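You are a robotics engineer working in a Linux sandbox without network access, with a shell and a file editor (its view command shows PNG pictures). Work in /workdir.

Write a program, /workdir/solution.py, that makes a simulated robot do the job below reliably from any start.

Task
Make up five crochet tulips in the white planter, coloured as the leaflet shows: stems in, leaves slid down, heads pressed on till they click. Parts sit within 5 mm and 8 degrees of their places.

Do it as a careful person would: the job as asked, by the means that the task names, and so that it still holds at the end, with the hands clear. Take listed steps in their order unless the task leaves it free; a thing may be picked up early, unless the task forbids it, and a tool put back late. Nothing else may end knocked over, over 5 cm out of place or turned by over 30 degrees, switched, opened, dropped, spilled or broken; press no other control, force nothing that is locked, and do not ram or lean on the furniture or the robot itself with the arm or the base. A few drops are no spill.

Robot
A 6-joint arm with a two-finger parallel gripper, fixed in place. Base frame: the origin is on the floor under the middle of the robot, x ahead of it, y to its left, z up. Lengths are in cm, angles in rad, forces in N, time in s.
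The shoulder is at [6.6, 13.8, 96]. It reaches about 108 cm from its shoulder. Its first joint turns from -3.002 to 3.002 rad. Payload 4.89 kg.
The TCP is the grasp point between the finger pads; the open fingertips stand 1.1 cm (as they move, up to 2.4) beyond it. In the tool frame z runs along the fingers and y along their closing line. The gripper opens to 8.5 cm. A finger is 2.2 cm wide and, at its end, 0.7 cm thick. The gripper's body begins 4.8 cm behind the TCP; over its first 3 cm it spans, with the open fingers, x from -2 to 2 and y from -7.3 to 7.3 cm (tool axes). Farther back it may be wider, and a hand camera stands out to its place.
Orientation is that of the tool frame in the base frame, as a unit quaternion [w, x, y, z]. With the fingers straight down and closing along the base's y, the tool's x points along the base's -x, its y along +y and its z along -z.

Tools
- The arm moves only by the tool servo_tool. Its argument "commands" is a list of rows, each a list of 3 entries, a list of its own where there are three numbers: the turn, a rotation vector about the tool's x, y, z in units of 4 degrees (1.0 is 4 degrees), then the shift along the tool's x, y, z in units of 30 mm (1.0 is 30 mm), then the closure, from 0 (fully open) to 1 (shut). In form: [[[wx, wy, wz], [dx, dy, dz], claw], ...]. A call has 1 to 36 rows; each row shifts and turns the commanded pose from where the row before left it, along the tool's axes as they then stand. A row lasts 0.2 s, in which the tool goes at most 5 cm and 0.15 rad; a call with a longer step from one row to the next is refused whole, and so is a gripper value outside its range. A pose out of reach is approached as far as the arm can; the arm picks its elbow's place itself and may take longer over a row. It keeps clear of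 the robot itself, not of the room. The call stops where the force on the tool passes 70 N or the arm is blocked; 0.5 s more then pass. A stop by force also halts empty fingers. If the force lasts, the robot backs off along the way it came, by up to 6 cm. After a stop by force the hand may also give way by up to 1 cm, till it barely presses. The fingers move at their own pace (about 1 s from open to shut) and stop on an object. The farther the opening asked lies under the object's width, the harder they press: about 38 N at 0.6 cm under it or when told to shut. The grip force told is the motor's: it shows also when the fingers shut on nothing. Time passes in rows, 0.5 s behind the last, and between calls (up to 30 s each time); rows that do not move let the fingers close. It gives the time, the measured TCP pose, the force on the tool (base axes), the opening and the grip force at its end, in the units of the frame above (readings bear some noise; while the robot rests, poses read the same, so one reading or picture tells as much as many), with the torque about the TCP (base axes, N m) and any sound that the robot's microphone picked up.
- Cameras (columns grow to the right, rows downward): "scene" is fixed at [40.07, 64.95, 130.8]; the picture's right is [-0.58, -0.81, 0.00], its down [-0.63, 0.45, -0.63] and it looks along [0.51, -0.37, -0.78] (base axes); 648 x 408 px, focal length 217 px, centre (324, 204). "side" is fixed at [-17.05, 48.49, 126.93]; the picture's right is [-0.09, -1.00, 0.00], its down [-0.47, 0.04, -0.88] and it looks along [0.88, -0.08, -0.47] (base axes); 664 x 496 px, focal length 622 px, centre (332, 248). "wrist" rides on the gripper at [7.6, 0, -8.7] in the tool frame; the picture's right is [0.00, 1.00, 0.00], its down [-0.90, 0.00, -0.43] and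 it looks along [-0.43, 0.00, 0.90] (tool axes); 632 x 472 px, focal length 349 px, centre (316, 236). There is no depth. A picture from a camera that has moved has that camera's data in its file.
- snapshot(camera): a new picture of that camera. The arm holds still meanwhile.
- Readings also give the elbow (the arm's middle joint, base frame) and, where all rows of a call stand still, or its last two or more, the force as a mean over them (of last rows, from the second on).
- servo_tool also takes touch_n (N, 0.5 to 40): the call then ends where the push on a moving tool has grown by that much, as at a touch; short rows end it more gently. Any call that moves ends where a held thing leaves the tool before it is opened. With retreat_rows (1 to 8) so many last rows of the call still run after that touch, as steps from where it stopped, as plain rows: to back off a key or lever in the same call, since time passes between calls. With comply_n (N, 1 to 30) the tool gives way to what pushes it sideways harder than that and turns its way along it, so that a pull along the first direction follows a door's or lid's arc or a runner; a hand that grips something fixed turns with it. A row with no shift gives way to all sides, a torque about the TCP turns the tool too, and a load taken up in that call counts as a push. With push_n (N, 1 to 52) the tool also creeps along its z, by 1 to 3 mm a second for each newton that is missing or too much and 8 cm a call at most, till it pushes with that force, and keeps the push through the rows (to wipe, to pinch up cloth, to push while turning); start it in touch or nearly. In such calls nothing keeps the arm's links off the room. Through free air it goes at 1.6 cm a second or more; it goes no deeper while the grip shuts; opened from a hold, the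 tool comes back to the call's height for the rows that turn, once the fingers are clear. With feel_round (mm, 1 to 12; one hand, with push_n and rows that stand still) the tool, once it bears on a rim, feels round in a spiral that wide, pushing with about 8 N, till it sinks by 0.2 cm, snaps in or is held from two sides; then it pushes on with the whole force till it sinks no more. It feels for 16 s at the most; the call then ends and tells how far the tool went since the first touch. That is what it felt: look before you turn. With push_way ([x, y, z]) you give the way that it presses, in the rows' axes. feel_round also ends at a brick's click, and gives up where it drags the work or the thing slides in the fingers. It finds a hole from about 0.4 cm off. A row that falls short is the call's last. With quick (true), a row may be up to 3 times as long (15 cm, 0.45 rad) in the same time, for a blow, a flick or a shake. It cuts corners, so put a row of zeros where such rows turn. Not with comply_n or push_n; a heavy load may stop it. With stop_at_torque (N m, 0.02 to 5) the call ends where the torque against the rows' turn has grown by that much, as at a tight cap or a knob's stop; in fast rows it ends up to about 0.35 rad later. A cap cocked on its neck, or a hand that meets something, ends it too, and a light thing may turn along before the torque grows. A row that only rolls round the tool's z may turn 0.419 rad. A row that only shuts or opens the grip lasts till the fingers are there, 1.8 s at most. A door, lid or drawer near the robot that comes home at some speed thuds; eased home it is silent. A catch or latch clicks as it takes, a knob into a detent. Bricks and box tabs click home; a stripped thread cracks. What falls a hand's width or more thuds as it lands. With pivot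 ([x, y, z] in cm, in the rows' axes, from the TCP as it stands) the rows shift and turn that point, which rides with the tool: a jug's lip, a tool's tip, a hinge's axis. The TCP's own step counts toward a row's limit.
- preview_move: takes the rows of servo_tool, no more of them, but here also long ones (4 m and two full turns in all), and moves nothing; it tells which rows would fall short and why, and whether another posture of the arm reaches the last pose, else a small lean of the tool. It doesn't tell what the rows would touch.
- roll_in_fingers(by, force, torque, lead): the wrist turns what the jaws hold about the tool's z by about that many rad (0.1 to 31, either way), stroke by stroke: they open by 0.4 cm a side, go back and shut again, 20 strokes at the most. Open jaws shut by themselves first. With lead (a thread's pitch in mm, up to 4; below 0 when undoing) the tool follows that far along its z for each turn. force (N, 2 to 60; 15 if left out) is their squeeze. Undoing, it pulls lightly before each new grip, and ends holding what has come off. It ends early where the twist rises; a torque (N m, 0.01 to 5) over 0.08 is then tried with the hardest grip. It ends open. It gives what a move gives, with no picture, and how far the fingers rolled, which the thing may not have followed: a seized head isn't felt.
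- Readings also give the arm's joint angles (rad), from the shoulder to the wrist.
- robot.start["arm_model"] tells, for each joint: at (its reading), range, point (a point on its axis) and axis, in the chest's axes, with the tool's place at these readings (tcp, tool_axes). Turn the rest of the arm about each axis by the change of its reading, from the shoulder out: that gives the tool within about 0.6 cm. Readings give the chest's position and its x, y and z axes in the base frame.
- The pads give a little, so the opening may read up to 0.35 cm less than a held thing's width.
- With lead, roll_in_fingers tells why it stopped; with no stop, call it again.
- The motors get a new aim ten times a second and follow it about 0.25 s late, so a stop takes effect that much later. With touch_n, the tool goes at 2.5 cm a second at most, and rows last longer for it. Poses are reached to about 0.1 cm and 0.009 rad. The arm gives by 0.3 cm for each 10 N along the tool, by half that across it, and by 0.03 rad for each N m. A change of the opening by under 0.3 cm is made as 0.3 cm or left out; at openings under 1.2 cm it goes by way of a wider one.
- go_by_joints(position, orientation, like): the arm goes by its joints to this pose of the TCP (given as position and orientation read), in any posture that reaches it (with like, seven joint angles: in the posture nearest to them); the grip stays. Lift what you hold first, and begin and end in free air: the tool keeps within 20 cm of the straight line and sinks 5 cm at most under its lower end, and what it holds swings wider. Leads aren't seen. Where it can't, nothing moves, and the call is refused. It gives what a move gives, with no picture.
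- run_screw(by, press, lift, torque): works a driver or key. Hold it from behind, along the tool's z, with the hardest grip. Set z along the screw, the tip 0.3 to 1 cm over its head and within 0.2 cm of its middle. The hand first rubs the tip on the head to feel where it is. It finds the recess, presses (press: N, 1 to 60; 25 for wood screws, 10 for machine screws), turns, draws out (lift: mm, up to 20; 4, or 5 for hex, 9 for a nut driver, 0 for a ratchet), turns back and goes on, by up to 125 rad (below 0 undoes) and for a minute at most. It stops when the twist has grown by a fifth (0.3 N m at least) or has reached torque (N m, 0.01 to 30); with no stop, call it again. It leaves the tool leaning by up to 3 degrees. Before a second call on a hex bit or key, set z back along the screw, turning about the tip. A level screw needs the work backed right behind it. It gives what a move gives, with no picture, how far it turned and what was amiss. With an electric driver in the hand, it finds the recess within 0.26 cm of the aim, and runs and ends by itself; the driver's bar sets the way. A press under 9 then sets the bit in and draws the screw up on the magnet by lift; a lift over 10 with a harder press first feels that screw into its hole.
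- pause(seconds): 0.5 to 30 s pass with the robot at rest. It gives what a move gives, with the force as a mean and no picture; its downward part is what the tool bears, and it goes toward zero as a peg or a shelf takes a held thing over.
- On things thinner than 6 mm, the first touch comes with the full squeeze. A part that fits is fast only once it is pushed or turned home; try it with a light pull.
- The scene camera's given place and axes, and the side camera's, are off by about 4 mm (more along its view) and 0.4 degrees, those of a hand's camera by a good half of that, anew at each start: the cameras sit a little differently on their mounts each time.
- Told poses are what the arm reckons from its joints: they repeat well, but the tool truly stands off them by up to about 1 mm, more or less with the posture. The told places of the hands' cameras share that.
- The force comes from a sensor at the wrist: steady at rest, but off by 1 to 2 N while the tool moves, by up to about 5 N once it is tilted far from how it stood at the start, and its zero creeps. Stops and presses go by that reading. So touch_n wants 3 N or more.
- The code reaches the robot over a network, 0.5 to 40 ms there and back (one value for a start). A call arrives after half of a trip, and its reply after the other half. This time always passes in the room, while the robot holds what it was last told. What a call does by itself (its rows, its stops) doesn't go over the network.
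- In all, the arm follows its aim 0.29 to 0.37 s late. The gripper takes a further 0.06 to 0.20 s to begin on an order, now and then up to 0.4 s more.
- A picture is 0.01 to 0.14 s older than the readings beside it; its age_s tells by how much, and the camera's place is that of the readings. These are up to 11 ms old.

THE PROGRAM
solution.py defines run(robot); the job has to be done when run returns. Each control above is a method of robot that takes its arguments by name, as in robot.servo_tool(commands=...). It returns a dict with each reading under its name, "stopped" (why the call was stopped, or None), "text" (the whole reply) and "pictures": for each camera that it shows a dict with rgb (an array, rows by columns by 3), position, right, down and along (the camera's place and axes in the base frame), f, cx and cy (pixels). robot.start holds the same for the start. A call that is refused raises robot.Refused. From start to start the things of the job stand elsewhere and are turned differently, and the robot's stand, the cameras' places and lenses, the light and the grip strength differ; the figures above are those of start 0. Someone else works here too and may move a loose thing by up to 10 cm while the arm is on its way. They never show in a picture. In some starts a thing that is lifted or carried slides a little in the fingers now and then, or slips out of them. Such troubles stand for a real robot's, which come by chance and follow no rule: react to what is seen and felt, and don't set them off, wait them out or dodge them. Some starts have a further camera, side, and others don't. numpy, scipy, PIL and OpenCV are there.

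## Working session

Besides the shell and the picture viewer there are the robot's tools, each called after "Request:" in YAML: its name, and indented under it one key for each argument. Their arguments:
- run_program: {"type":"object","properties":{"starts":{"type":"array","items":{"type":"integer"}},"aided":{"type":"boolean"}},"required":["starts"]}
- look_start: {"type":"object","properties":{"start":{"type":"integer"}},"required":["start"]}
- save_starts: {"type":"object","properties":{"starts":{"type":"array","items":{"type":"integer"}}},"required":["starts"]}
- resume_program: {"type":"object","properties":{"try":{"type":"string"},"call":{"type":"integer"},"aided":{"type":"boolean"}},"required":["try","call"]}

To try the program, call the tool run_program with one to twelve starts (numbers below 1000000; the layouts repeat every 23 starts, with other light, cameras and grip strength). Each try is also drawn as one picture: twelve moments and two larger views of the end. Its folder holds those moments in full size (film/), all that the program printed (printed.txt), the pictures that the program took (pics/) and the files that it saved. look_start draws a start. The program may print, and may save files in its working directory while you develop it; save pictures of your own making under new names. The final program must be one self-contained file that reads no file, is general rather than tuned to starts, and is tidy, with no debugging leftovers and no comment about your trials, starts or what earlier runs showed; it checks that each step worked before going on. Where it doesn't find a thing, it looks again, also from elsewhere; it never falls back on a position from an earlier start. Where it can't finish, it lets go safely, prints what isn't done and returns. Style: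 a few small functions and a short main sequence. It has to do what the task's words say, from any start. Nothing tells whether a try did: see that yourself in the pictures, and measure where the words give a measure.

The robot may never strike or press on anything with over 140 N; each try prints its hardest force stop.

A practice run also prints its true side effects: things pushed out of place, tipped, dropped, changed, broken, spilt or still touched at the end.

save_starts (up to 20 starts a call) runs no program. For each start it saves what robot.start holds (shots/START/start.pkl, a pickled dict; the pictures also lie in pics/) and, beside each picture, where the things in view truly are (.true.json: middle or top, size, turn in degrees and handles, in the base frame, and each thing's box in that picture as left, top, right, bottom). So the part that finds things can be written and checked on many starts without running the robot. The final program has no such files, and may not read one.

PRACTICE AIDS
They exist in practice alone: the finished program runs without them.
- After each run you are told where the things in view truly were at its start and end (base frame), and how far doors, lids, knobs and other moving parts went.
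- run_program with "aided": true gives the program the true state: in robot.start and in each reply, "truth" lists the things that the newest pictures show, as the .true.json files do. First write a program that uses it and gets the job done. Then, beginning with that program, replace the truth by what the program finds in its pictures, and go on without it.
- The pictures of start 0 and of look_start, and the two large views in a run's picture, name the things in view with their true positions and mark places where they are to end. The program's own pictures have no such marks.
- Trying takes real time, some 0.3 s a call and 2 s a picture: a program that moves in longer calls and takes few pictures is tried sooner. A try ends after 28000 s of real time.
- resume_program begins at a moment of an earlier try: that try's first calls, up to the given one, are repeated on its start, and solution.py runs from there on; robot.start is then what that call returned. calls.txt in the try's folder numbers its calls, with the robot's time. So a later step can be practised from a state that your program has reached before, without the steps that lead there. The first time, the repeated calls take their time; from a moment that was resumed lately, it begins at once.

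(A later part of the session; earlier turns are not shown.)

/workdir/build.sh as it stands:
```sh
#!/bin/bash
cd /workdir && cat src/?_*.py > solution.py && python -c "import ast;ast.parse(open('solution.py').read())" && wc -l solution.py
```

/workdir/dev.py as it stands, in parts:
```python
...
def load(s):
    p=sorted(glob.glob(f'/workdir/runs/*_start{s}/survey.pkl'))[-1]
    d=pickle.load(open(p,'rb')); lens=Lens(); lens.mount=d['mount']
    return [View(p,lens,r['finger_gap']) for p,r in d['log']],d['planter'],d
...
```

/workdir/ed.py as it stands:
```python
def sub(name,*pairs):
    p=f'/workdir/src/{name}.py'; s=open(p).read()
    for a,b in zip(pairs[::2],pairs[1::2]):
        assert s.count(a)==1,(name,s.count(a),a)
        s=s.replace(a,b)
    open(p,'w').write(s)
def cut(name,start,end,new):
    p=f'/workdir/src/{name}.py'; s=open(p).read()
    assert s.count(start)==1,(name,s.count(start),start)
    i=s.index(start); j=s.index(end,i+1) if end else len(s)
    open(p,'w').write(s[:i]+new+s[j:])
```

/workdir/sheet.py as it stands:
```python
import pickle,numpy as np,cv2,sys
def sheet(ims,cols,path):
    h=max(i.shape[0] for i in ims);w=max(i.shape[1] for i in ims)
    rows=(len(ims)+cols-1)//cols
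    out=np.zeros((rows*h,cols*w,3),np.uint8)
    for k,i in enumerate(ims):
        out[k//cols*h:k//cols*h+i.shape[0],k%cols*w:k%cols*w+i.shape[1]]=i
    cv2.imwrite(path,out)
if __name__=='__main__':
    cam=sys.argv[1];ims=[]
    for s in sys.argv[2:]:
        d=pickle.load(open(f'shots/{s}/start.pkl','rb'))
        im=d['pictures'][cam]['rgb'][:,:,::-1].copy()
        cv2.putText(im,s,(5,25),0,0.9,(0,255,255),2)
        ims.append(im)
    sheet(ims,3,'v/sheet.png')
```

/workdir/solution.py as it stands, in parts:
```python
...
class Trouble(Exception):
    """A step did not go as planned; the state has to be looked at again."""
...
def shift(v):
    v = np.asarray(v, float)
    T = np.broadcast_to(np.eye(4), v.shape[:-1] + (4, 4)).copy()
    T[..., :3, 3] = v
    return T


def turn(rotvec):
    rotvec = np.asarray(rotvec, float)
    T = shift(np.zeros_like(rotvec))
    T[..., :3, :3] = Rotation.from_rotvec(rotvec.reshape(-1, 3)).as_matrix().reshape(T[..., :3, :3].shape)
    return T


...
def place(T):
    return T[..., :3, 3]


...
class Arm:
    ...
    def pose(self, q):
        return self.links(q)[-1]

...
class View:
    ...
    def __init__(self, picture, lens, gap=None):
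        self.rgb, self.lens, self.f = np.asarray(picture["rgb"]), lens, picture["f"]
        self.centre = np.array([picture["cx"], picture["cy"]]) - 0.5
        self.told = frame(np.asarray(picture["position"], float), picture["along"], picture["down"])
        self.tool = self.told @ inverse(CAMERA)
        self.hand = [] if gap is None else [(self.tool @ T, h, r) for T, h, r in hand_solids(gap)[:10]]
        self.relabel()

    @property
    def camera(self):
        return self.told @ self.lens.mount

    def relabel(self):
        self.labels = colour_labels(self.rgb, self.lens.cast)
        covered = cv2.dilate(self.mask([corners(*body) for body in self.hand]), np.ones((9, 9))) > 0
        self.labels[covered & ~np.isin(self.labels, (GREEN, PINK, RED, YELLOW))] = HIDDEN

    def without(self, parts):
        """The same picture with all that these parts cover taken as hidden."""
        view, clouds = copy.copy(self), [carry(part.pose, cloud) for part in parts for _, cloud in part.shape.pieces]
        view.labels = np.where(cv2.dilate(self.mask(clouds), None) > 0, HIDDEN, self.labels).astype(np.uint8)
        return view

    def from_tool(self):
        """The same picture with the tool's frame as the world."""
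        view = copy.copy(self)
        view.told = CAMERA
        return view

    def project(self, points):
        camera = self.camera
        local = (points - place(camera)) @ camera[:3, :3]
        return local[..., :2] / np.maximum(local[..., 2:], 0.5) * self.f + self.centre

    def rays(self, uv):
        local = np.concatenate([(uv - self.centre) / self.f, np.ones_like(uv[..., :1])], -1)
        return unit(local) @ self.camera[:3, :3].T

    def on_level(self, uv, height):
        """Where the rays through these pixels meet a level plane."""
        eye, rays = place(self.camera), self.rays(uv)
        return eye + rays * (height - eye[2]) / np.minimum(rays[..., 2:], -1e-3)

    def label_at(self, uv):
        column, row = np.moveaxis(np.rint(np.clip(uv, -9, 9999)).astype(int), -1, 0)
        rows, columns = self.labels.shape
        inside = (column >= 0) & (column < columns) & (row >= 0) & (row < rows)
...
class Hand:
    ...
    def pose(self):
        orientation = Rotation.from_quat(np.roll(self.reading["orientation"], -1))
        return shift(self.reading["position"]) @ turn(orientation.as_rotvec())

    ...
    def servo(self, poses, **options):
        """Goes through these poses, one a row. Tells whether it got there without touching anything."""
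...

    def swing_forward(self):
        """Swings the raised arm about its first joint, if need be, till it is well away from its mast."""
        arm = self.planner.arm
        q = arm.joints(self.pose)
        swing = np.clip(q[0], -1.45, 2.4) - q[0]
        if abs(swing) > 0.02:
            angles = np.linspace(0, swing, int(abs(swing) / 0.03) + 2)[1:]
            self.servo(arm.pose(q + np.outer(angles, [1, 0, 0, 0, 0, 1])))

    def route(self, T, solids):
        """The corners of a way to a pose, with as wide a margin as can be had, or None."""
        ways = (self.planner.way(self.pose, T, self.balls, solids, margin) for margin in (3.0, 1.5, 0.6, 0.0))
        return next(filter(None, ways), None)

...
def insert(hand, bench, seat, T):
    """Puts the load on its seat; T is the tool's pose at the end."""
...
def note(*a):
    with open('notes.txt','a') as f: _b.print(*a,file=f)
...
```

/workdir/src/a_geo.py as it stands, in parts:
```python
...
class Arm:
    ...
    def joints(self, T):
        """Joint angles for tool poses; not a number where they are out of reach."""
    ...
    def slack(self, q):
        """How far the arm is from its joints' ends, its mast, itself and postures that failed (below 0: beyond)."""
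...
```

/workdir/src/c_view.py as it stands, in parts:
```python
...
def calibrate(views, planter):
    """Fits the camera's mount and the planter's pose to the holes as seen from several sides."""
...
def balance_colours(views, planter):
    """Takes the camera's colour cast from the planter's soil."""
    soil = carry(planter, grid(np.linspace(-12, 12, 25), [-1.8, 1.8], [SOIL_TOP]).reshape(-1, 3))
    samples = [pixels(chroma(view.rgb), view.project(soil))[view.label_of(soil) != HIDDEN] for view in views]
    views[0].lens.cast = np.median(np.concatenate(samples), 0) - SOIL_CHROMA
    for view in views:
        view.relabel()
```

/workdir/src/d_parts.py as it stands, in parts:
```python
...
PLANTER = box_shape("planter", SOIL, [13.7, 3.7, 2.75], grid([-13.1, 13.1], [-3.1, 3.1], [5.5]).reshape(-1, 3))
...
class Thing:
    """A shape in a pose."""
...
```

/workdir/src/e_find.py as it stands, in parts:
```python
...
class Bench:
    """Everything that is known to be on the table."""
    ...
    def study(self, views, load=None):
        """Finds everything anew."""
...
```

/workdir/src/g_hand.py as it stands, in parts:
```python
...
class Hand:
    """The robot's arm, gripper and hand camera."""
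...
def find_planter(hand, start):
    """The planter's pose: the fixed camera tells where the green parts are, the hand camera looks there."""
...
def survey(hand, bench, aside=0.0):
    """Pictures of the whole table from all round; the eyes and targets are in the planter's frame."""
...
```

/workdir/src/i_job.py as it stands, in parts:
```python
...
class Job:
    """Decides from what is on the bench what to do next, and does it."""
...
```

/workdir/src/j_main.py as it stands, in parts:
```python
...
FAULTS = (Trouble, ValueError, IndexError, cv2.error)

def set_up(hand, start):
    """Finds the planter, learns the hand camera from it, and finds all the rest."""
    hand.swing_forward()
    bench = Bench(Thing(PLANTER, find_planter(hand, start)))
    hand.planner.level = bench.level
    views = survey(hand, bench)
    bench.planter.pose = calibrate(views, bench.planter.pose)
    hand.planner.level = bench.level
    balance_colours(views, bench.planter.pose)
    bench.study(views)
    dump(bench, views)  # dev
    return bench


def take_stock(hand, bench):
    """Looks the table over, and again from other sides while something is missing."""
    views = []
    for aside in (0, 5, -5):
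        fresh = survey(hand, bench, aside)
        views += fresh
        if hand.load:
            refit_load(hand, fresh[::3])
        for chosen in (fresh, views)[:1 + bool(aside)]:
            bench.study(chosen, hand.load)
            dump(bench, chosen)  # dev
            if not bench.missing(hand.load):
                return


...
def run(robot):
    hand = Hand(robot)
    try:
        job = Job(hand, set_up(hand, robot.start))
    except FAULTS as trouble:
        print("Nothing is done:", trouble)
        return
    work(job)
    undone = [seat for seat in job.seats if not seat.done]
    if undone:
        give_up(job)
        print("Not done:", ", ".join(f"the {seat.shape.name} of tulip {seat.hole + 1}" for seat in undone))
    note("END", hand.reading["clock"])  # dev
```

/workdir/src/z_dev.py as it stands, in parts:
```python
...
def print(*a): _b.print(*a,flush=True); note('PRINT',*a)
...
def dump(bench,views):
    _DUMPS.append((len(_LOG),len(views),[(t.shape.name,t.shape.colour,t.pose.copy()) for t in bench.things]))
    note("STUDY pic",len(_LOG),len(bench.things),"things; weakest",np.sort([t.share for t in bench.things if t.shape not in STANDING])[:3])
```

```bash
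cd /workdir && cat runs/041_start504/notes.txt; grep -h STOPPED runs/0[23]*/notes.txt | cut -c1-330 | sort | uniq | head -40; python - <<'E'
import pickle
L=pickle.load(open('runs/041_start504/log.pkl','rb'))
for p,r,l in L['log']: print(r['position'],r['joint angles'])
E
```

```text
STOPPED clock: 16.7 | position: [20.09, -67.2, 94.46] | orientation: [0.038, 0.318, 0.947, -0.023] | wrist_force: [-0.5, -0.7, -0.3] | moment: [0.09, -0.08, 0.01] | finger_gap: 8.52 | grasp_force: 0.1 | joint angles: [-1.581, 1.019, 0.0, 0.527, 4.756, -1.511, 2.21] | elbow: [6.28, -36.18, 118.31] | out of reach, approached as far as the arm can: row 15 (row 15: joint 4 at its end (1 is at the shoulder); short by 0.5 cm and 0.122 rad) | joints allow a turn about the tool's z of: [0.698, -5.236] | chest position: [-0.0, -0.02, 96.01] | chest axes: [[1.0, 0.0001, 0.0], [-0.0001, 1.0, 0.0], [0.0, 0.0, 1.0]]
PRINT Nothing is done: the arm was held up
STOPPED clock: 207.9 | position: [54.28, -66.16, 93.08] | orientation: [0.0, 0.958, 0.286, 0.001] | wrist_force: [0.5, 0.1, 0.3] | moment: [-0.02, 0.07, -0.02] | finger_gap: 0.0 | grasp_force: 30.6 | joint angles: [-1.105, 0.855, 0.0, 0.883, 1.74, 1.569, 1.457] | elbow: [20.99, -28.38, 123.9] | joints allow a turn about the tool
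STOPPED clock: 311.7 | position: [62.5, -59.36, 78.7] | orientation: [0.331, 0.358, 0.862, -0.137] | wrist_force: [-0.3, -1.0, -0.5] | moment: [0.09, -0.05, 0.05] | finger_gap: 0.0 | grasp_force: 24.4 | joint angles: [-1.021, 0.918, 0.0, 1.593, 3.232, 1.414, -0.175] | elbow: [24.21, -28.37, 121.81] | joints allow a turn about th
STOPPED clock: 374.2 | position: [87.21, -19.04, 89.15] | orientation: [-0.018, 0.909, 0.416, -0.002] | wrist_force: [0.1, 1.0, 5.8] | moment: [0.16, 0.17, -0.01] | finger_gap: 0.72 | grasp_force: 29.1 | joint angles: [-0.398, 0.946, 0.0, 0.812, 1.726, 1.55, 1.885] | elbow: [37.99, -12.69, 120.9] | joints allow a turn about the 
STOPPED clock: 382.9 | position: [53.46, -14.69, 82.83] | orientation: [-0.198, 0.716, -0.667, 0.057] | wrist_force: [-0.9, 0.6, 5.2] | moment: [-0.2, -0.01, -0.08] | finger_gap: 1.68 | grasp_force: 41.8 | joint angles: [-0.777, 0.258, 0.0, 2.321, 2.688, 1.171, -2.398] | elbow: [14.2, -7.11, 137.1] | joints allow a turn about th
STOPPED clock: 447.4 | position: [49.79, -50.84, 91.27] | orientation: [0.49, 0.173, 0.848, -0.101] | wrist_force: [-0.2, -0.5, 2.4] | moment: [0.18, 0.27, 0.06] | finger_gap: 0.0 | grasp_force: 21.2 | joint angles: [-1.325, 0.583, 0.0, 2.11, 3.503, 0.812, -0.583] | elbow: [12.4, -22.51, 131.51] | joints allow a turn about the t
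STOPPED clock: 504.7 | position: [67.44, 63.39, 92.56] | orientation: [0.1, -0.299, 0.921, 0.229] | wrist_force: [0.7, 0.3, -1.9] | moment: [0.08, 0.07, 0.05] | finger_gap: 0.0 | grasp_force: 28.9 | joint angles: [0.539, 0.852, 0.0, 1.068, 2.236, 1.171, -0.023] | elbow: [33.1, 16.99, 123.99] | joints allow a turn about the tool'
STOPPED clock: 523.0 | position: [55.94, -44.35, 91.29] | orientation: [0.571, 0.155, 0.796, -0.126] | wrist_force: [0.5, -0.7, 2.0] | moment: [0.16, 0.28, 0.02] | finger_gap: 0.0 | grasp_force: 20.1 | joint angles: [-1.183, 0.733, 0.0, 2.128, 3.995, 0.846, -0.326] | elbow: [17.41, -26.1, 127.59] | joints allow a turn about the 
STOPPED clock: 652.7 | position: [78.09, -44.47, 94.71] | orientation: [0.12, 0.223, 0.965, 0.07] | wrist_force: [0.9, -0.5, -0.8] | moment: [0.09, 0.09, 0.06] | finger_gap: 0.0 | grasp_force: 31.9 | joint angles: [-0.782, 0.824, 0.0, 0.958, 1.913, 1.325, -0.314] | elbow: [28.6, -21.51, 124.91] | joints allow a turn about the to
STOPPED clock: 772.6 | position: [66.85, -55.72, 96.69] | orientation: [0.17, 0.965, -0.085, -0.178] | wrist_force: [1.2, 0.3, 0.3] | moment: [-0.02, 0.14, -0.09] | finger_gap: 0.0 | grasp_force: 21.9 | joint angles: [-0.764, 0.962, 0.0, 0.651, 1.541, 2.065, 2.571] | elbow: [31.61, -23.59, 120.3] | joints allow a turn about the 
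STOPPED clock: 777.2 | position: [85.0, -23.68, 84.76] | orientation: [0.166, 0.775, 0.452, -0.409] | wrist_force: [-0.6, -1.0, 0.5] | moment: [0.07, -0.09, -0.06] | finger_gap: 0.04 | grasp_force: 31.1 | joint angles: [-0.241, 1.45, 0.0, 0.04, 1.007, 2.381, 2.054] | elbow: [47.11, -9.4, 101.1] | out of reach, approached as far 
STOPPED clock: 777.3 | position: [60.75, 38.64, 93.88] | orientation: [-0.065, -0.249, 0.912, 0.319] | wrist_force: [-1.0, -1.6, -0.8] | moment: [0.26, -0.05, -0.11] | finger_gap: 0.0 | grasp_force: 31.9 | joint angles: [0.187, 0.506, 0.0, 1.545, 1.836, 0.937, -0.417] | elbow: [26.1, 4.5, 133.19] | joints allow a turn about the 
STOPPED clock: 78.2 | position: [60.52, -54.7, 96.02] | orientation: [-0.003, 0.999, 0.046, 0.003] | wrist_force: [0.2, 0.7, 0.3] | moment: [-0.11, 0.03, 0.0] | finger_gap: 0.0 | grasp_force: 22.2 | joint angles: [-0.965, 0.709, 0.0, 1.068, 1.775, 1.56, 2.086] | elbow: [22.39, -22.28, 128.2] | joints allow a turn about the tool'
STOPPED clock: 785.1 | position: [54.66, -28.59, 87.31] | orientation: [-0.12, 0.709, 0.682, 0.135] | wrist_force: [-1.4, 0.0, -1.2] | moment: [0.05, -0.2, -0.08] | finger_gap: 0.0 | grasp_force: 24.4 | joint angles: [-0.881, 0.419, 0.0, 1.756, 1.908, 1.321, 0.695] | elbow: [17.51, -12.89, 134.78] | joints allow a turn about the
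STOPPED clock: 868.1 | position: [49.71, -41.23, 81.03] | orientation: [0.002, 0.531, 0.818, -0.221] | wrist_force: [0.4, 0.4, 0.7] | moment: [0.0, 0.01, -0.06] | finger_gap: 0.03 | grasp_force: 1.4 | joint angles: [-0.812, 0.562, 0.0, 1.892, 2.569, 2.002, 0.314] | elbow: [22.09, -15.9, 131.99] | joints allow a turn about the to
[18.63, -57.06, 108.9] [-1.552, 0.637, 0.0, 0.836, 4.735, -1.646, 2.625]
[16.5, -68.49, 94.64] [-1.738, 1.29, 0.0, 0.086, 4.355, -1.215, 2.923]
```

Request:
save_starts:
  starts: [504,527,550,573,596,619,642,665,688,711,734,757,780,803,826,849]

```text
shots/504: start.pkl, pics/000_scene.true.json, pics/000_wrist.true.json, pics/000_side.true.json
shots/527: start.pkl, pics/000_scene.true.json, pics/000_wrist.true.json, pics/000_side.true.json
shots/550: start.pkl, pics/000_scene.true.json, pics/000_wrist.true.json, pics/000_side.true.json
shots/573: start.pkl, pics/000_scene.true.json, pics/000_wrist.true.json, pics/000_side.true.json
shots/596: start.pkl, pics/000_scene.true.json, pics/000_wrist.true.json, pics/000_side.true.json
shots/619: start.pkl, pics/000_scene.true.json, pics/000_wrist.true.json, pics/000_side.true.json
shots/642: start.pkl, pics/000_scene.true.json, pics/000_wrist.true.json, pics/000_side.true.json
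shots/665: start.pkl, pics/000_scene.true.json, pics/000_wrist.true.json, pics/000_side.true.json
shots/688: start.pkl, pics/000_scene.true.json, pics/000_wrist.true.json, pics/000_side.true.json
shots/711: start.pkl, pics/000_scene.true.json, pics/000_wrist.true.json, pics/000_side.true.json
shots/734: start.pkl, pics/000_scene.true.json, pics/000_wrist.true.json, pics/000_side.true.json
shots/757: start.pkl, pics/000_scene.true.json, pics/000_wrist.true.json, pics/000_side.true.json
shots/780: start.pkl, pics/000_scene.true.json, pics/000_wrist.true.json, pics/000_side.true.json
shots/803: start.pkl, pics/000_scene.true.json, pics/000_wrist.true.json, pics/000_side.true.json
shots/826: start.pkl, pics/000_scene.true.json, pics/000_wrist.true.json, pics/000_side.true.json
shots/849: start.pkl, pics/000_scene.true.json, pics/000_wrist.true.json, pics/000_side.true.json
```

```bash
cd /workdir && cat > t35.py <<'E'
from dev import *
import glob
for d in sorted(glob.glob('shots/*/start.pkl'),key=lambda p:(int(p.split('/')[1])%23,int(p.split('/')[1]))):
    s=int(d.split('/')[1]); st=pickle.load(open(d,'rb'))
    class R: start=st
    h=Hand(R); q=h.planner.arm.joints(h.pose); m=np.delete(st['joint angles'],2)
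    print(s%23,s,st['position'],st['orientation'],np.round(m,2),'DIFF' if np.abs(q-m).max()>0.05 else '',np.round(q,2) if np.abs(q-m).max()>0.05 else '', round(float(h.planner.arm.slack(q)),2))
print(st['arm_model'])
E
python t35.py
```

```text
0 0 [58.18, 10.96, 101.51] [0.0, 0.0, 1.0, 0.0] [-0.05  0.11  1.79  1.9   1.57 -0.04]   0.21
0 23 [42.47, 28.76, 103.43] [-0.001, 0.0, 1.0, 0.0] [ 0.37 -0.08  1.92  1.85  1.57  0.37]   0.26
0 207 [58.48, -2.43, 103.41] [0.001, 0.001, 1.0, 0.0] [-0.3   0.07  1.78  1.85  1.57 -0.3 ]   0.18
1 1 [33.18, -53.49, 100.59] [0.0, 0.0, 1.0, -0.001] [-1.33  0.27  1.62  1.89  1.57 -1.32]   0.15
1 24 [49.58, -2.26, 100.19] [0.0, 0.001, 1.0, 0.0] [-0.36 -0.12  2.05  1.93  1.57 -0.36]   0.17
1 208 [57.15, 2.72, 107.72] [0.0, 0.001, 1.0, 0.0] [-0.21  0.02  1.72  1.74  1.57 -0.21]   0.19
2 2 [46.61, -38.17, 102.24] [0.0, 0.0, 1.0, 0.0] [-1.    0.16  1.71  1.87  1.57 -1.  ]   0.14
2 25 [35.24, -28.41, 107.73] [0.0, 0.0, 1.0, -0.001] [-1.11 -0.25  1.95  1.71  1.57 -1.11]   0.15
2 209 [37.09, -44.94, 106.8] [0.0, 0.0, 1.0, 0.0] [-1.21  0.1   1.65  1.76  1.57 -1.21]   0.15
3 3 [49.88, -32.98, 110.14] [0.0, 0.0, 1.0, 0.0] [-0.89  0.1   1.57  1.67  1.57 -0.89]   0.15
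3 210 [25.58, -36.32, 103.1] [0.0, 0.0, 1.0, 0.0] [-1.41 -0.21  2.04  1.84  1.57 -1.41]   0.16
4 4 [55.87, -4.49, 105.32] [0.0, 0.0, 1.0, 0.0] [-0.36  0.    1.8   1.8   1.57 -0.36]   0.18
4 211 [15.99, 46.72, 110.5] [0.0, 0.0, 1.0, 0.001] [ 1.08 -0.08  1.74  1.67  1.57  1.08]   0.26
5 5 [20.53, -53.19, 102.84] [0.0, 0.001, 1.0, -0.001] [-1.55  0.14  1.72  1.86  1.57 -1.55]   0.15
5 212 [33.82, -32.06, 100.24] [0.0, 0.0, 1.0, 0.001] [-1.18 -0.15  2.08  1.92  1.57 -1.18]   0.14
6 6 [33.73, -53.84, 105.87] [0.0, 0.0, 1.0, 0.0] [-1.32  0.25  1.5   1.75  1.57 -1.32]   0.15
6 213 [44.15, -16.47, 105.02] [0.0, 0.0, 1.0, 0.0] [-0.74 -0.21  2.    1.78  1.57 -0.74]   0.15
7 7 [60.58, -3.78, 108.79] [0.001, 0.001, 1.0, 0.0] [-0.32  0.1   1.61  1.71  1.57 -0.32]   0.19
7 214 [45.02, -10.09, 103.06] [0.0, 0.0, 1.0, 0.0] [-0.59 -0.23  2.06  1.83  1.57 -0.59]   0.16
8 8 [36.79, -41.32, 100.73] [0.0, 0.0, 1.0, 0.0] [-1.19  0.07  1.85  1.92  1.57 -1.19]   0.14
8 215 [12.76, -56.08, 108.06] [0.0, 0.0, 1.0, 0.0] [-1.69  0.14  1.57  1.72  1.57 -1.69]   0.07
9 9 [20.63, -56.94, 102.46] [0.0, 0.0, 1.0, 0.0] [-1.55  0.23  1.62  1.85  1.57 -1.55]   0.14
9 216 [51.29, -23.11, 105.3] [0.002, 0.0, 1.0, -0.001] [-0.74  0.02  1.78  1.81  1.57 -0.74]   0.15
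10 10 [31.34, -30.39, 108.79] [0.0, 0.0, 1.0, -0.001] [-1.22 -0.28  1.95  1.67  1.57 -1.22]   0.16
10 217 [34.69, -54.16, 106.2] [0.0, 0.001, 1.0, 0.001] [-1.3   0.27  1.47  1.74  1.57 -1.3 ]   0.16
11 11 [28.63, -43.68, 108.54] [0.0, 0.001, 1.0, 0.0] [-1.37 -0.04  1.75  1.72  1.57 -1.37]   0.16
12 12 [46.49, -17.57, 109.68] [0.001, 0.003, 1.0, -0.001] [-0.72 -0.17  1.84  1.68  1.57 -0.71]   0.16
13 13 [30.13, -33.94, 103.75] [0.0, 0.0, 1.0, 0.0] [-1.28 -0.2   2.02  1.82  1.57 -1.28]   0.15
14 14 [28.22, 45.03, 101.32] [0.0, -0.001, 1.0, 0.0] [0.84 0.03 1.87 1.91 1.57 0.84]   0.31
15 15 [51.77, -33.52, 100.09] [0.0, 0.0, 1.0, 0.0] [-0.87  0.2   1.72  1.92  1.57 -0.87]   0.14
16 16 [18.52, -51.12, 109.05] [0.0, 0.0, 1.0, 0.0] [-1.59  0.05  1.66  1.7   1.57 -1.59]   0.13
16 131 [2.59, -50.53, 108.59] [0.0, 0.0, 1.0, 0.0] [-1.91  0.    1.72  1.72  1.57 -1.91]   -0.06
16 200 [4.98, -55.84, 105.92] [0.0, 0.0, 1.0, 0.0] [-1.83  0.14  1.64  1.78  1.57 -1.83]   -0.01
17 17 [50.24, -7.26, 103.35] [0.0, 0.0, 1.0, 0.0] [-0.47 -0.12  1.96  1.85  1.57 -0.47]   0.17
17 201 [28.59, -42.74, 107.38] [0.0, 0.0, 1.0, 0.0] [-1.36 -0.05  1.8   1.75  1.57 -1.36]   0.16
18 18 [57.21, -13.07, 109.19] [0.0, 0.0, 1.0, 0.0] [-0.51  0.05  1.65  1.7   1.57 -0.51]   0.17
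18 202 [34.88, -48.69, 105.46] [0.001, 0.002, 1.0, 0.001] [-1.28  0.16  1.62  1.78  1.57 -1.27]   0.15
19 19 [33.9, -44.49, 108.8] [0.0, 0.0, 1.0, 0.0] [-1.27  0.05  1.66  1.71  1.57 -1.27]   0.16
19 203 [16.74, -53.14, 109.03] [0.0, 0.001, 1.0, 0.0] [-1.62  0.09  1.61  1.7   1.57 -1.62]   0.11
20 20 [35.67, -32.52, 101.18] [0.001, 0.0, 1.0, -0.001] [-1.14 -0.12  2.03  1.91  1.57 -1.14]   0.14
20 204 [9.27, -60.46, 100.45] [0.0, 0.0, 1.0, 0.001] [-1.74  0.28  1.61  1.88  1.57 -1.74]   0.04
21 21 [34.67, -28.91, 107.31] [0.0, 0.0, 1.0, 0.0] [-1.12 -0.25  1.96  1.72  1.57 -1.13]   0.15
21 136 [2.28, -48.29, 100.26] [0.0, 0.0, 1.0, 0.0] [-1.93 -0.    1.94  1.94  1.57 -1.93]   -0.06
21 205 [13.64, -45.14, 107.81] [0.0, 0.0, 1.0, 0.0] [-1.7  -0.12  1.85  1.73  1.57 -1.7 ]   0.06
21 504 [-20.55, -52.15, 118.64] [0.0, 0.0, 1.0, -0.001] [-2.27  0.94  0.04  4.12 -1.57  0.87] DIFF [-2.27  0.19  1.25  1.44  1.57 -2.27] -0.3
21 527 [18.94, -52.72, 102.13] [0.0, 0.001, 1.0, 0.001] [-1.58  0.12  1.75  1.88  1.57 -1.58]   0.13
21 550 [3.53, -52.01, 110.5] [0.0, 0.0, 1.0, 0.0] [-1.88  0.03  1.64  1.67  1.57 -1.88]   -0.05
21 573 [22.07, -51.4, 99.87] [0.0, 0.0, 1.0, 0.0] [-1.52  0.13  1.81  1.94  1.57 -1.52]   0.16
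21 596 [45.23, -40.24, 102.88] [0.0, 0.0, 1.0, 0.0] [-1.04  0.16  1.69  1.85  1.57 -1.04]   0.14
21 619 [-23.07, -74.11, 110.61] [0.0, 0.0, 1.0, 0.0] [-2.11  0.79  0.55  1.34  1.57 -2.11]   0.03
21 642 [36.4, -25.45, 99.78] [-0.001, 0.0, 1.0, 0.0] [-1.04 -0.22  2.14  1.92  1.57 -1.04]   0.14
21 665 [-22.56, -74.25, 110.62] [0.0, 0.0, 1.0, 0.0] [-2.11  0.79  0.55  1.34  1.57 -2.11]   0.03
21 688 [-7.8, -77.2, 106.3] [0.001, 0.0, 1.0, 0.0] [-1.92  0.72  0.78  1.5   1.57 -1.92]   0.06
21 711 [13.64, -55.63, 104.82] [0.002, 0.0, 1.0, -0.002] [-1.68  0.15  1.66  1.81  1.57 -1.68]   0.08
21 734 [39.41, -17.95, 102.06] [0.0, 0.0, 1.0, -0.001] [-0.85 -0.29  2.13  1.84  1.57 -0.85]   0.15
21 757 [27.14, -37.18, 104.17] [-0.001, 0.001, 1.0, 0.0] [-1.37 -0.18  1.99  1.82  1.57 -1.37]   0.15
21 780 [-13.88, -76.37, 97.66] [0.0, 0.0, 1.0, -0.001] [-2.    0.75  0.96  1.71  1.57 -2.  ]   0.04
21 803 [3.13, -63.3, 102.39] [0.0, 0.001, 1.0, 0.0] [-1.83  0.33  1.48  1.82  1.57 -1.83]   -0.01
21 826 [6.9, -44.81, 108.34] [0.0, 0.0, 1.0, 0.0] [-1.86 -0.14  1.86  1.71  1.57 -1.86]   -0.03
21 849 [18.68, -44.73, 107.73] [0.002, 0.002, 1.0, -0.001] [-1.59 -0.1   1.83  1.74  1.57 -1.58]   0.13
22 22 [41.51, -13.77, 107.92] [0.0, 0.0, 1.0, 0.0] [-0.73 -0.32  2.    1.68  1.57 -0.73]   0.16
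22 206 [50.05, -38.21, 104.66] [-0.001, 0.0, 1.0, 0.0] [-0.95  0.2   1.59  1.8   1.57 -0.95]   0.15
{'at': [-0.94597, 0.20316, 0.0, 1.59383, 1.79629, 1.57149, -0.94597], 'range': [[-2.96706, 2.96706], [-1.65806, 1.95477], [0.0, 0.0], [0.03491, 2.86234], [-1.15192, 4.76475], [-2.96706, 2.96706], [-3.05433, 3.05433]], 'point': [[6.0, 0.0, 0.0], [17.19, 8.07, 0.0], [17.19, 8.07, 0.0], [11.58, -6.54, 41.63], [33.93, -37.53, 32.84], [44.23, -30.1, 32.84], [50.07, -38.21, 22.83]], 'axis': [[0.0, 0.0, 1.0], [0.811, 0.585, 0.0], [0.0, 0.0, 0.0], [0.811, 0.585, 0.0], [-0.811, -0.585, 0.0], [-0.585, 0.811, 0.0007], [-0.0009, 0.0001, -1.0]], 'slides': [False, False, False, False, False, False, False], 'tcp': [50.06, -38.2, 8.63], 'tool_axes': [[-1.0, 0.0, 0.0009], [0.0, 1.0, 0.0001], [-0.0009, 0.0001, -1.0]]}
```

```bash
cd /workdir && python - <<'E'
from ed import *
cut('g_hand','    def swing_forward(self):','    def route(self','''    @property
    def joints(self):
        """The six joint angles as they are read."""
        return np.delete(self.reading["joint angles"], 2)

    def swing_forward(self):
        """Swings the raised arm about its first joint, if need be, till it is well away from its mast."""
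        shoulder, swing = self.planner.arm.shoulder, np.clip(self.joints[0], -1.45, 2.4) - self.joints[0]
        if abs(swing) > 0.02:
            angles = np.linspace(0, swing, int(abs(swing) / 0.03) + 2)[1:]
            self.servo(shift(shoulder) @ turn(np.outer(angles, Z)) @ shift(-shoulder) @ self.pose)

    def unfold(self):
        """Takes the arm, high over the table, into the posture that Arm describes, if it is in another."""
        arm = self.planner.arm
        for (lift, bend), roll in itertools.product(((0.1, 1.2), (0.0, 1.0), (0.3, 0.9), (0.1, 1.5)), (0, -2, 2)):
            if np.allclose(arm.joints(self.pose), self.joints, atol=0.2):
                return
            q = np.array([max(self.joints[0], -1.2), lift, bend, lift + bend, np.pi / 2, roll])
            T = arm.pose(q)
            orientation = np.roll(Rotation.from_matrix(T[:3, :3]).as_quat(), 1)
            try:
                self.reading = self.robot.go_by_joints(position=place(T).tolist(), orientation=orientation.tolist(),
                                                       like=np.insert(q, 2, 0).tolist())
                note("JOINTS", q, place(T), self.reading["text"])  # dev
            except self.robot.Refused as e:
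                note("REFUSED", q, place(T), e)
            self.commanded = self.pose
        raise Trouble("the arm does not get into its working posture")

''')
E
./build.sh; cat >> solution.py <<'E'
def run(robot):
    hand=Hand(robot); hand.swing_forward(); note(hand.joints,hand.reading['position']); hand.unfold(); note(hand.joints); print(open('notes.txt').read())
E
```

```text
1968 solution.py
```

Request:
run_program:
  starts: [504]

```text
start 504: the program ran to its end; ended at 13 s after 2 calls; force stops 0; side effects: none; picture: runs/043_start504/film.png
truly, at the start (base frame, cm): white planter middle [22.8, -71.3, 76.7], turned -134.0 degrees; tulip stem middle [39.0, -54.3, 81.5], turned 144.0 degrees; leaf pair middle [35.3, -73.6, 78.1], turned 31.0 degrees; tulip stem middle [35.9, -58.5, 81.5], turned 144.0 degrees; leaf pair middle [23.4, -84.6, 78.1], turned -134.0 degrees; tulip stem middle [43.2, -57.4, 81.5], turned 144.0 degrees; leaf pair middle [7.8, -85.9, 78.1], turned 44.0 degrees; tulip stem middle [40.1, -61.6, 81.5], turned 144.0 degrees; leaf pair middle [-0.3, -74.4, 78.1], turned -6.0 degrees; tulip stem middle [45.9, -62.5, 81.5], turned 144.0 degrees; leaf pair middle [-8.5, -80.8, 78.1], turned 73.0 degrees; pink tulip head middle [14.9, -58.9, 75.8], turned -175.0 degrees; yellow tulip head middle [32.5, -81.6, 75.8], turned -83.0 degrees; red tulip head middle [47.1, -49.1, 75.8], turned -116.0 degrees; yellow tulip head middle [43.0, -44.0, 75.8], turned 94.0 degrees; pink tulip head middle [27.5, -43.7, 75.8], turned -77.0 degrees
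truly, at the end (base frame, cm): white planter middle [22.8, -71.3, 76.7], turned -134.0 degrees; tulip stem middle [39.0, -54.3, 81.5], turned 144.0 degrees; leaf pair middle [35.3, -73.6, 78.1], turned 31.0 degrees; tulip stem middle [35.9, -58.5, 81.5], turned 144.0 degrees; leaf pair middle [23.4, -84.6, 78.1], turned -134.0 degrees; tulip stem middle [43.2, -57.4, 81.5], turned 144.0 degrees; leaf pair middle [7.8, -85.9, 78.1], turned 44.0 degrees; tulip stem middle [40.1, -61.6, 81.5], turned 144.0 degrees; leaf pair middle [-0.3, -74.4, 78.1], turned -6.0 degrees; tulip stem middle [45.9, -62.5, 81.5], turned 144.0 degrees; leaf pair middle [-8.5, -80.8, 78.1], turned 73.0 degrees; pink tulip head middle [14.9, -58.9, 75.8], turned -175.0 degrees; yellow tulip head middle [32.5, -81.6, 75.8], turned -83.0 degrees; red tulip head middle [47.1, -49.1, 75.8], turned -116.0 degrees; yellow tulip head middle [43.0, -44.0, 75.8], turned 94.0 degrees; pink tulip head middle [27.5, -43.7, 75.8], turned -77.0 degrees
[-1.45  0.94  0.04  4.12 -1.57  0.87] [26.4, -54.85, 118.56]
JOINTS [-1.2   0.1   1.2   1.3   1.57  0.  ] [ 37.34 -43.64 124.58] clock: 12.7
position: [37.35, -43.65, 124.63]
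orientation: [0.0, 0.564, 0.826, -0.002]
wrist_force: [-0.1, 0.1, -0.6]
moment: [-0.01, 0.0, -0.02]
finger_gap: 8.52
grasp_force: 0.1
joint angles: [-1.199, 0.099, 0.0, 1.199, 1.3, 1.574, 0.0]
elbow: [8.18, -3.68, 138.31]
chest position: [-0.0, -0.02, 96.01]
chest axes: [[1.0, 0.0, 0.0], [0.0, 1.0, 0.0], [0.0, 0.0, 1.0]]
[-1.2   0.1   1.2   1.3   1.57  0.  ]
```

```bash
cd /workdir && python - <<'E'
from ed import *
cut('g_hand','    def unfold(self):','    def route(self','''    def unfold(self):
        """Takes the arm, high over the table, into the posture that Arm describes, if it is in another."""
        arm = self.planner.arm
        for (lift, bend), roll in itertools.product(((0.1, 1.2), (0.0, 1.0), (0.3, 0.9), (0.1, 1.5)), (0, -2, 2)):
            if np.allclose(arm.joints(self.pose), self.joints, atol=0.2):
                return
            q = np.array([max(self.joints[0], -1.2), lift, bend, lift + bend, np.pi / 2, roll])
            T = arm.pose(q)
            orientation = np.roll(Rotation.from_matrix(T[:3, :3]).as_quat(), 1)
            with contextlib.suppress(self.robot.Refused):
                self.reading = self.robot.go_by_joints(position=place(T).tolist(), orientation=orientation.tolist(),
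                                                       like=np.insert(q, 2, 0).tolist())
                note("JOINTS", q, place(T), self.joints)  # dev
            self.commanded = self.pose
        raise Trouble("the arm does not get into its working posture")

''')
cut('j_main','def set_up(hand, start):','def take_stock','''def first_look(hand, start):
    """Finds the planter, learns the hand camera from it, and finds all the rest."""
    bench = Bench(Thing(PLANTER, find_planter(hand, start)))
    hand.planner.level = bench.level
    views = survey(hand, bench)
    bench.planter.pose = calibrate(views, bench.planter.pose)
    hand.planner.level = bench.level
    balance_colours(views, bench.planter.pose)
    bench.study(views)
    dump(bench, views)  # dev
    return bench


def set_up(hand, start):
    """Readies the arm and gives the bench as it is found in up to three tries, or else None."""
    for _ in range(3):
        try:
            hand.swing_forward()
            hand.unfold()
            return first_look(hand, start)
        except FAULTS as trouble:
            print("Looking again:", trouble)
    return None


''')
sub('j_main','''    try:
        job = Job(hand, set_up(hand, robot.start))
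    except FAULTS as trouble:
        print("Nothing is done:", trouble)
        return
''','''    bench = set_up(hand, robot.start)
    if not bench:
        print("Nothing is done: the planter and its parts were not found")
        return
    job = Job(hand, bench)
''')
E
cat src/c_view.py; ./build.sh
```

```text
# ---------------------------------------------------------------- pictures

OTHER, TABLE, GREEN, PINK, RED, YELLOW, WOOD, SOIL, PALE, HIDDEN = range(10)
PITCH, SOIL_TOP = 5.2, 5.3
SOIL_CHROMA = np.array([0.39, -0.28])
HOLES = np.outer(np.arange(-2, 3), PITCH * X) + SOIL_TOP * Z


class Lens:
    """What is learnt about a camera: how it sits on its mount, and its colour cast."""

    def __init__(self):
        self.mount = np.eye(4)
        self.cast = np.zeros(2)


def chroma(rgb):
    """Logarithms of red and of blue over green."""
    smooth = np.log(cv2.GaussianBlur(rgb.astype(np.float32), (0, 0), 0.7) + 3)
    return smooth[..., ::2] - smooth[..., 1:2]


def colour_labels(rgb, cast):
    r, b = np.moveaxis(chroma(rgb) - cast, -1, 0)
    warm = (r > 0.08) & (b < -0.13)
    rules = ((GREEN, (r < -0.33) & (b < -0.2) & (r + b < -0.72)),
             (PINK, (r > 0.5) & (b > 0.3 * r)), (RED, (r > 0.95) & (b > -0.15)),
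             (YELLOW, (r > -0.2) & (b < -0.45 - 0.9 * np.maximum(r, -r))),
             (SOIL, warm & (r > 0.25) & (r > -0.95 * b)), (WOOD, (r > -0.05) & (b < -0.22)),
             (TABLE, (r < -0.12) & (r > -0.55) & (b > -0.3 * r) & (b < 0.5)),
             (PALE, (np.abs(r) < 0.25) & (np.abs(b) < 0.3)))
    labels = np.select([rule for _, rule in rules], [label for label, _ in rules], OTHER).astype(np.uint8)
    yellow = (labels == YELLOW).astype(np.uint8)
    labels[yellow > cv2.morphologyEx(yellow, cv2.MORPH_OPEN, np.ones((5, 5)))] = OTHER
    return labels


def pixels(image, uv):
    """Bilinear samples of an image."""
    flat = uv.reshape(-1, 1, 2).astype(np.float32)
    parts = [cv2.remap(image, flat[k:k + 30000], None, cv2.INTER_LINEAR, borderMode=cv2.BORDER_REPLICATE)
             for k in range(0, len(flat), 30000)]
    return np.concatenate(parts).reshape(uv.shape[:-1] + image.shape[2:])


class View:
    """One picture, with its camera and, for the hand camera, the hand that is in it."""

    def __init__(self, picture, lens, gap=None):
        self.rgb, self.lens, self.f = np.asarray(picture["rgb"]), lens, picture["f"]
        self.centre = np.array([picture["cx"], picture["cy"]]) - 0.5
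        self.told = frame(np.asarray(picture["position"], float), picture["along"], picture["down"])
        self.tool = self.told @ inverse(CAMERA)
        self.hand = [] if gap is None else [(self.tool @ T, h, r) for T, h, r in hand_solids(gap)[:10]]
        self.relabel()

    @property
    def camera(self):
        return self.told @ self.lens.mount

    def relabel(self):
        self.labels = colour_labels(self.rgb, self.lens.cast)
        covered = cv2.dilate(self.mask([corners(*body) for body in self.hand]), np.ones((9, 9))) > 0
        self.labels[covered & ~np.isin(self.labels, (GREEN, PINK, RED, YELLOW))] = HIDDEN

    def without(self, parts):
        """The same picture with all that these parts cover taken as hidden."""
        view, clouds = copy.copy(self), [carry(part.pose, cloud) for part in parts for _, cloud in part.shape.pieces]
        view.labels = np.where(cv2.dilate(self.mask(clouds), None) > 0, HIDDEN, self.labels).astype(np.uint8)
        return view

    def from_tool(self):
        """The same picture with the tool's frame as the world."""
        view = copy.copy(self)
        view.told = CAMERA
        return view

    def project(self, points):
        camera = self.camera
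        local = (points - place(camera)) @ camera[:3, :3]
        return local[..., :2] / np.maximum(local[..., 2:], 0.5) * self.f + self.centre

    def rays(self, uv):
        local = np.concatenate([(uv - self.centre) / self.f, np.ones_like(uv[..., :1])], -1)
        return unit(local) @ self.camera[:3, :3].T

    def on_level(self, uv, height):
        """Where the rays through these pixels meet a level plane."""
        eye, rays = place(self.camera), self.rays(uv)
        return eye + rays * (height - eye[2]) / np.minimum(rays[..., 2:], -1e-3)

    def label_at(self, uv):
        column, row = np.moveaxis(np.rint(np.clip(uv, -9, 9999)).astype(int), -1, 0)
        rows, columns = self.labels.shape
        inside = (column >= 0) & (column < columns) & (row >= 0) & (row < rows)
        return np.where(inside, self.labels[row * inside, column * inside], HIDDEN)

    def label_of(self, points):
        return self.label_at(self.project(points))

    def mask(self, clouds):
        """The pixels that these convex point clouds cover."""
        image = np.zeros(self.rgb.shape[:2], np.uint8)
        for cloud in clouds:
            uv = np.clip(self.project(cloud), -3000, 3000)
            cv2.fillConvexPoly(image, cv2.convexHull(np.rint(uv * 8).astype(np.int32)), 1, shift=3)
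        return image


def find_rings(view):
    """Pixel centres of the white rings round the holes in the brown soil."""
    rgb = view.rgb.astype(np.float32)
    blue = cv2.GaussianBlur(rgb[..., 2], (0, 0), 0.6)
    relief = cv2.morphologyEx(blue, cv2.MORPH_TOPHAT, np.ones((13, 13)))
    bright = (relief > 0.45 * cv2.dilate(relief, np.ones((7, 7)))) & (relief > 12)
    contours, nesting = cv2.findContours(bright.astype(np.uint8), cv2.RETR_CCOMP, cv2.CHAIN_APPROX_NONE)
    found = []
    for k, contour in enumerate(contours):
        if nesting[0, k, 2] < 0 or nesting[0, k, 3] >= 0 or not 16 < len(contour) < 160:
            continue
        _, size, _ = cv2.fitEllipse(contour)
        if abs(cv2.contourArea(contour) / (np.pi * size[0] * size[1] / 4) - 1) > 0.1 or min(size) < 0.35 * max(size):
            continue
        disc = cv2.drawContours(np.zeros(blue.shape, np.uint8), [contour], 0, 1, -1)
        wide = cv2.dilate(disc, np.ones((5, 5)))
        soil = np.median(rgb[cv2.dilate(wide, np.ones((5, 5))) > wide], 0)
        white = np.percentile(blue[disc > 0], 85)
        if soil[0] > 1.15 * soil[1] and soil[0] > 1.35 * soil[2] and white > 1.5 * soil[2]:
            weight = np.maximum(np.clip((blue - soil[2]) / (white - soil[2]), 0, 1) * wide, cv2.erode(disc, None))
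            found.append(ndimage.center_of_mass(weight)[::-1])
    return np.reshape(found, (-1, 2))


def level_pose(x):
    """The upright pose for a place and a turn about the vertical."""
    return shift(x[:3]) @ turn(x[3] * Z)


def planter_from_rings(view):
    """The planter's pose from a picture that shows all five of its holes, or None."""
    rings = find_rings(view)
    for ends in itertools.combinations(rings, 2):
        a, b = view.on_level(np.array(ends), place(view.camera)[2] - 1)
        scale = 4 * PITCH / np.linalg.norm(b - a)
        middle = place(view.camera) + scale * ((a + b) / 2 - place(view.camera))
        pose = level_pose(np.append(middle - SOIL_TOP * Z, np.arctan2(*(b - a)[1::-1])))
        misses = np.linalg.norm(view.project(carry(pose, HOLES))[:, None] - rings, axis=-1).min(1)
        if misses.max() < 2 and 10 < scale < 70:
            return pose if axis(pose, 1) @ middle > 0 else pose @ turn(np.pi * Z)
    return None


def calibrate(views, planter):
    """Fits the camera's mount and the planter's pose to the holes as seen from several sides."""
    lens, sightings = views[0].lens, []
    for view in views:
        for ring in find_rings(view):
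            misses = np.linalg.norm(view.project(carry(planter, HOLES)) - ring, axis=-1)
            if misses.min() < 16:
                sightings.append((view, misses.argmin(), ring))

    def errors(x):
        lens.mount = shift(x[4:7]) @ turn(x[7:])
        holes = carry(planter @ level_pose(x), HOLES)
        return np.concatenate([(view.project(holes[k]) - ring) / 0.4 for view, k, ring in sightings]
                              + [x[4:7] / 0.2, x[7:] / 0.004])

    best = least_squares(errors, np.zeros(10), loss="soft_l1", f_scale=2.0).x
    errors(best)
    return planter @ level_pose(best)


def balance_colours(views, planter):
    """Takes the camera's colour cast from the planter's soil."""
    soil = carry(planter, grid(np.linspace(-12, 12, 25), [-1.8, 1.8], [SOIL_TOP]).reshape(-1, 3))
    samples = [pixels(chroma(view.rgb), view.project(soil))[view.label_of(soil) != HIDDEN] for view in views]
    views[0].lens.cast = np.median(np.concatenate(samples), 0) - SOIL_CHROMA
    for view in views:
        view.relabel()
1977 solution.py
```

Request:
save_starts:
  starts: [1010,1033,1056,1079,1102,1125,1148,1171,1194,1217,1005,1028,1051,1074,1097,1120,1143,1166,1189,1212]

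```text
shots/1010: start.pkl, pics/000_scene.true.json, pics/000_wrist.true.json, pics/000_side.true.json
shots/1033: start.pkl, pics/000_scene.true.json, pics/000_wrist.true.json, pics/000_side.true.json
shots/1056: start.pkl, pics/000_scene.true.json, pics/000_wrist.true.json, pics/000_side.true.json
shots/1079: start.pkl, pics/000_scene.true.json, pics/000_wrist.true.json, pics/000_side.true.json
shots/1102: start.pkl, pics/000_scene.true.json, pics/000_wrist.true.json, pics/000_side.true.json
shots/1125: start.pkl, pics/000_scene.true.json, pics/000_wrist.true.json, pics/000_side.true.json
shots/1148: start.pkl, pics/000_scene.true.json, pics/000_wrist.true.json, pics/000_side.true.json
shots/1171: start.pkl, pics/000_scene.true.json, pics/000_wrist.true.json, pics/000_side.true.json
shots/1194: start.pkl, pics/000_scene.true.json, pics/000_wrist.true.json, pics/000_side.true.json
shots/1217: start.pkl, pics/000_scene.true.json, pics/000_wrist.true.json, pics/000_side.true.json
shots/1005: start.pkl, pics/000_scene.true.json, pics/000_wrist.true.json, pics/000_side.true.json
shots/1028: start.pkl, pics/000_scene.true.json, pics/000_wrist.true.json, pics/000_side.true.json
shots/1051: start.pkl, pics/000_scene.true.json, pics/000_wrist.true.json, pics/000_side.true.json
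shots/1074: start.pkl, pics/000_scene.true.json, pics/000_wrist.true.json, pics/000_side.true.json
shots/1097: start.pkl, pics/000_scene.true.json, pics/000_wrist.true.json, pics/000_side.true.json
shots/1120: start.pkl, pics/000_scene.true.json, pics/000_wrist.true.json, pics/000_side.true.json
shots/1143: start.pkl, pics/000_scene.true.json, pics/000_wrist.true.json, pics/000_side.true.json
shots/1166: start.pkl, pics/000_scene.true.json, pics/000_wrist.true.json, pics/000_side.true.json
shots/1189: start.pkl, pics/000_scene.true.json, pics/000_wrist.true.json, pics/000_side.true.json
shots/1212: start.pkl, pics/000_scene.true.json, pics/000_wrist.true.json, pics/000_side.true.json
```

Request:
save_starts:
  starts: [1009,1032,1055,1078,1101,1016,1039,1062,1085,1108,1026,1049,1072,1095,1118,1020,1043,1021,1044,1067]

```text
shots/1009: start.pkl, pics/000_scene.true.json, pics/000_wrist.true.json, pics/000_side.true.json
shots/1032: start.pkl, pics/000_scene.true.json, pics/000_wrist.true.json, pics/000_side.true.json
shots/1055: start.pkl, pics/000_scene.true.json, pics/000_wrist.true.json, pics/000_side.true.json
shots/1078: start.pkl, pics/000_scene.true.json, pics/000_wrist.true.json, pics/000_side.true.json
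shots/1101: start.pkl, pics/000_scene.true.json, pics/000_wrist.true.json, pics/000_side.true.json
shots/1016: start.pkl, pics/000_scene.true.json, pics/000_wrist.true.json, pics/000_side.true.json
shots/1039: start.pkl, pics/000_scene.true.json, pics/000_wrist.true.json, pics/000_side.true.json
shots/1062: start.pkl, pics/000_scene.true.json, pics/000_wrist.true.json, pics/000_side.true.json
shots/1085: start.pkl, pics/000_scene.true.json, pics/000_wrist.true.json, pics/000_side.true.json
shots/1108: start.pkl, pics/000_scene.true.json, pics/000_wrist.true.json, pics/000_side.true.json
shots/1026: start.pkl, pics/000_scene.true.json, pics/000_wrist.true.json, pics/000_side.true.json
shots/1049: start.pkl, pics/000_scene.true.json, pics/000_wrist.true.json, pics/000_side.true.json
shots/1072: start.pkl, pics/000_scene.true.json, pics/000_wrist.true.json, pics/000_side.true.json
shots/1095: start.pkl, pics/000_scene.true.json, pics/000_wrist.true.json, pics/000_side.true.json
shots/1118: start.pkl, pics/000_scene.true.json, pics/000_wrist.true.json, pics/000_side.true.json
shots/1020: start.pkl, pics/000_scene.true.json, pics/000_wrist.true.json, pics/000_side.true.json
shots/1043: start.pkl, pics/000_scene.true.json, pics/000_wrist.true.json, pics/000_side.true.json
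shots/1021: start.pkl, pics/000_scene.true.json, pics/000_wrist.true.json, pics/000_side.true.json
shots/1044: start.pkl, pics/000_scene.true.json, pics/000_wrist.true.json, pics/000_side.true.json
shots/1067: start.pkl, pics/000_scene.true.json, pics/000_wrist.true.json, pics/000_side.true.json
```

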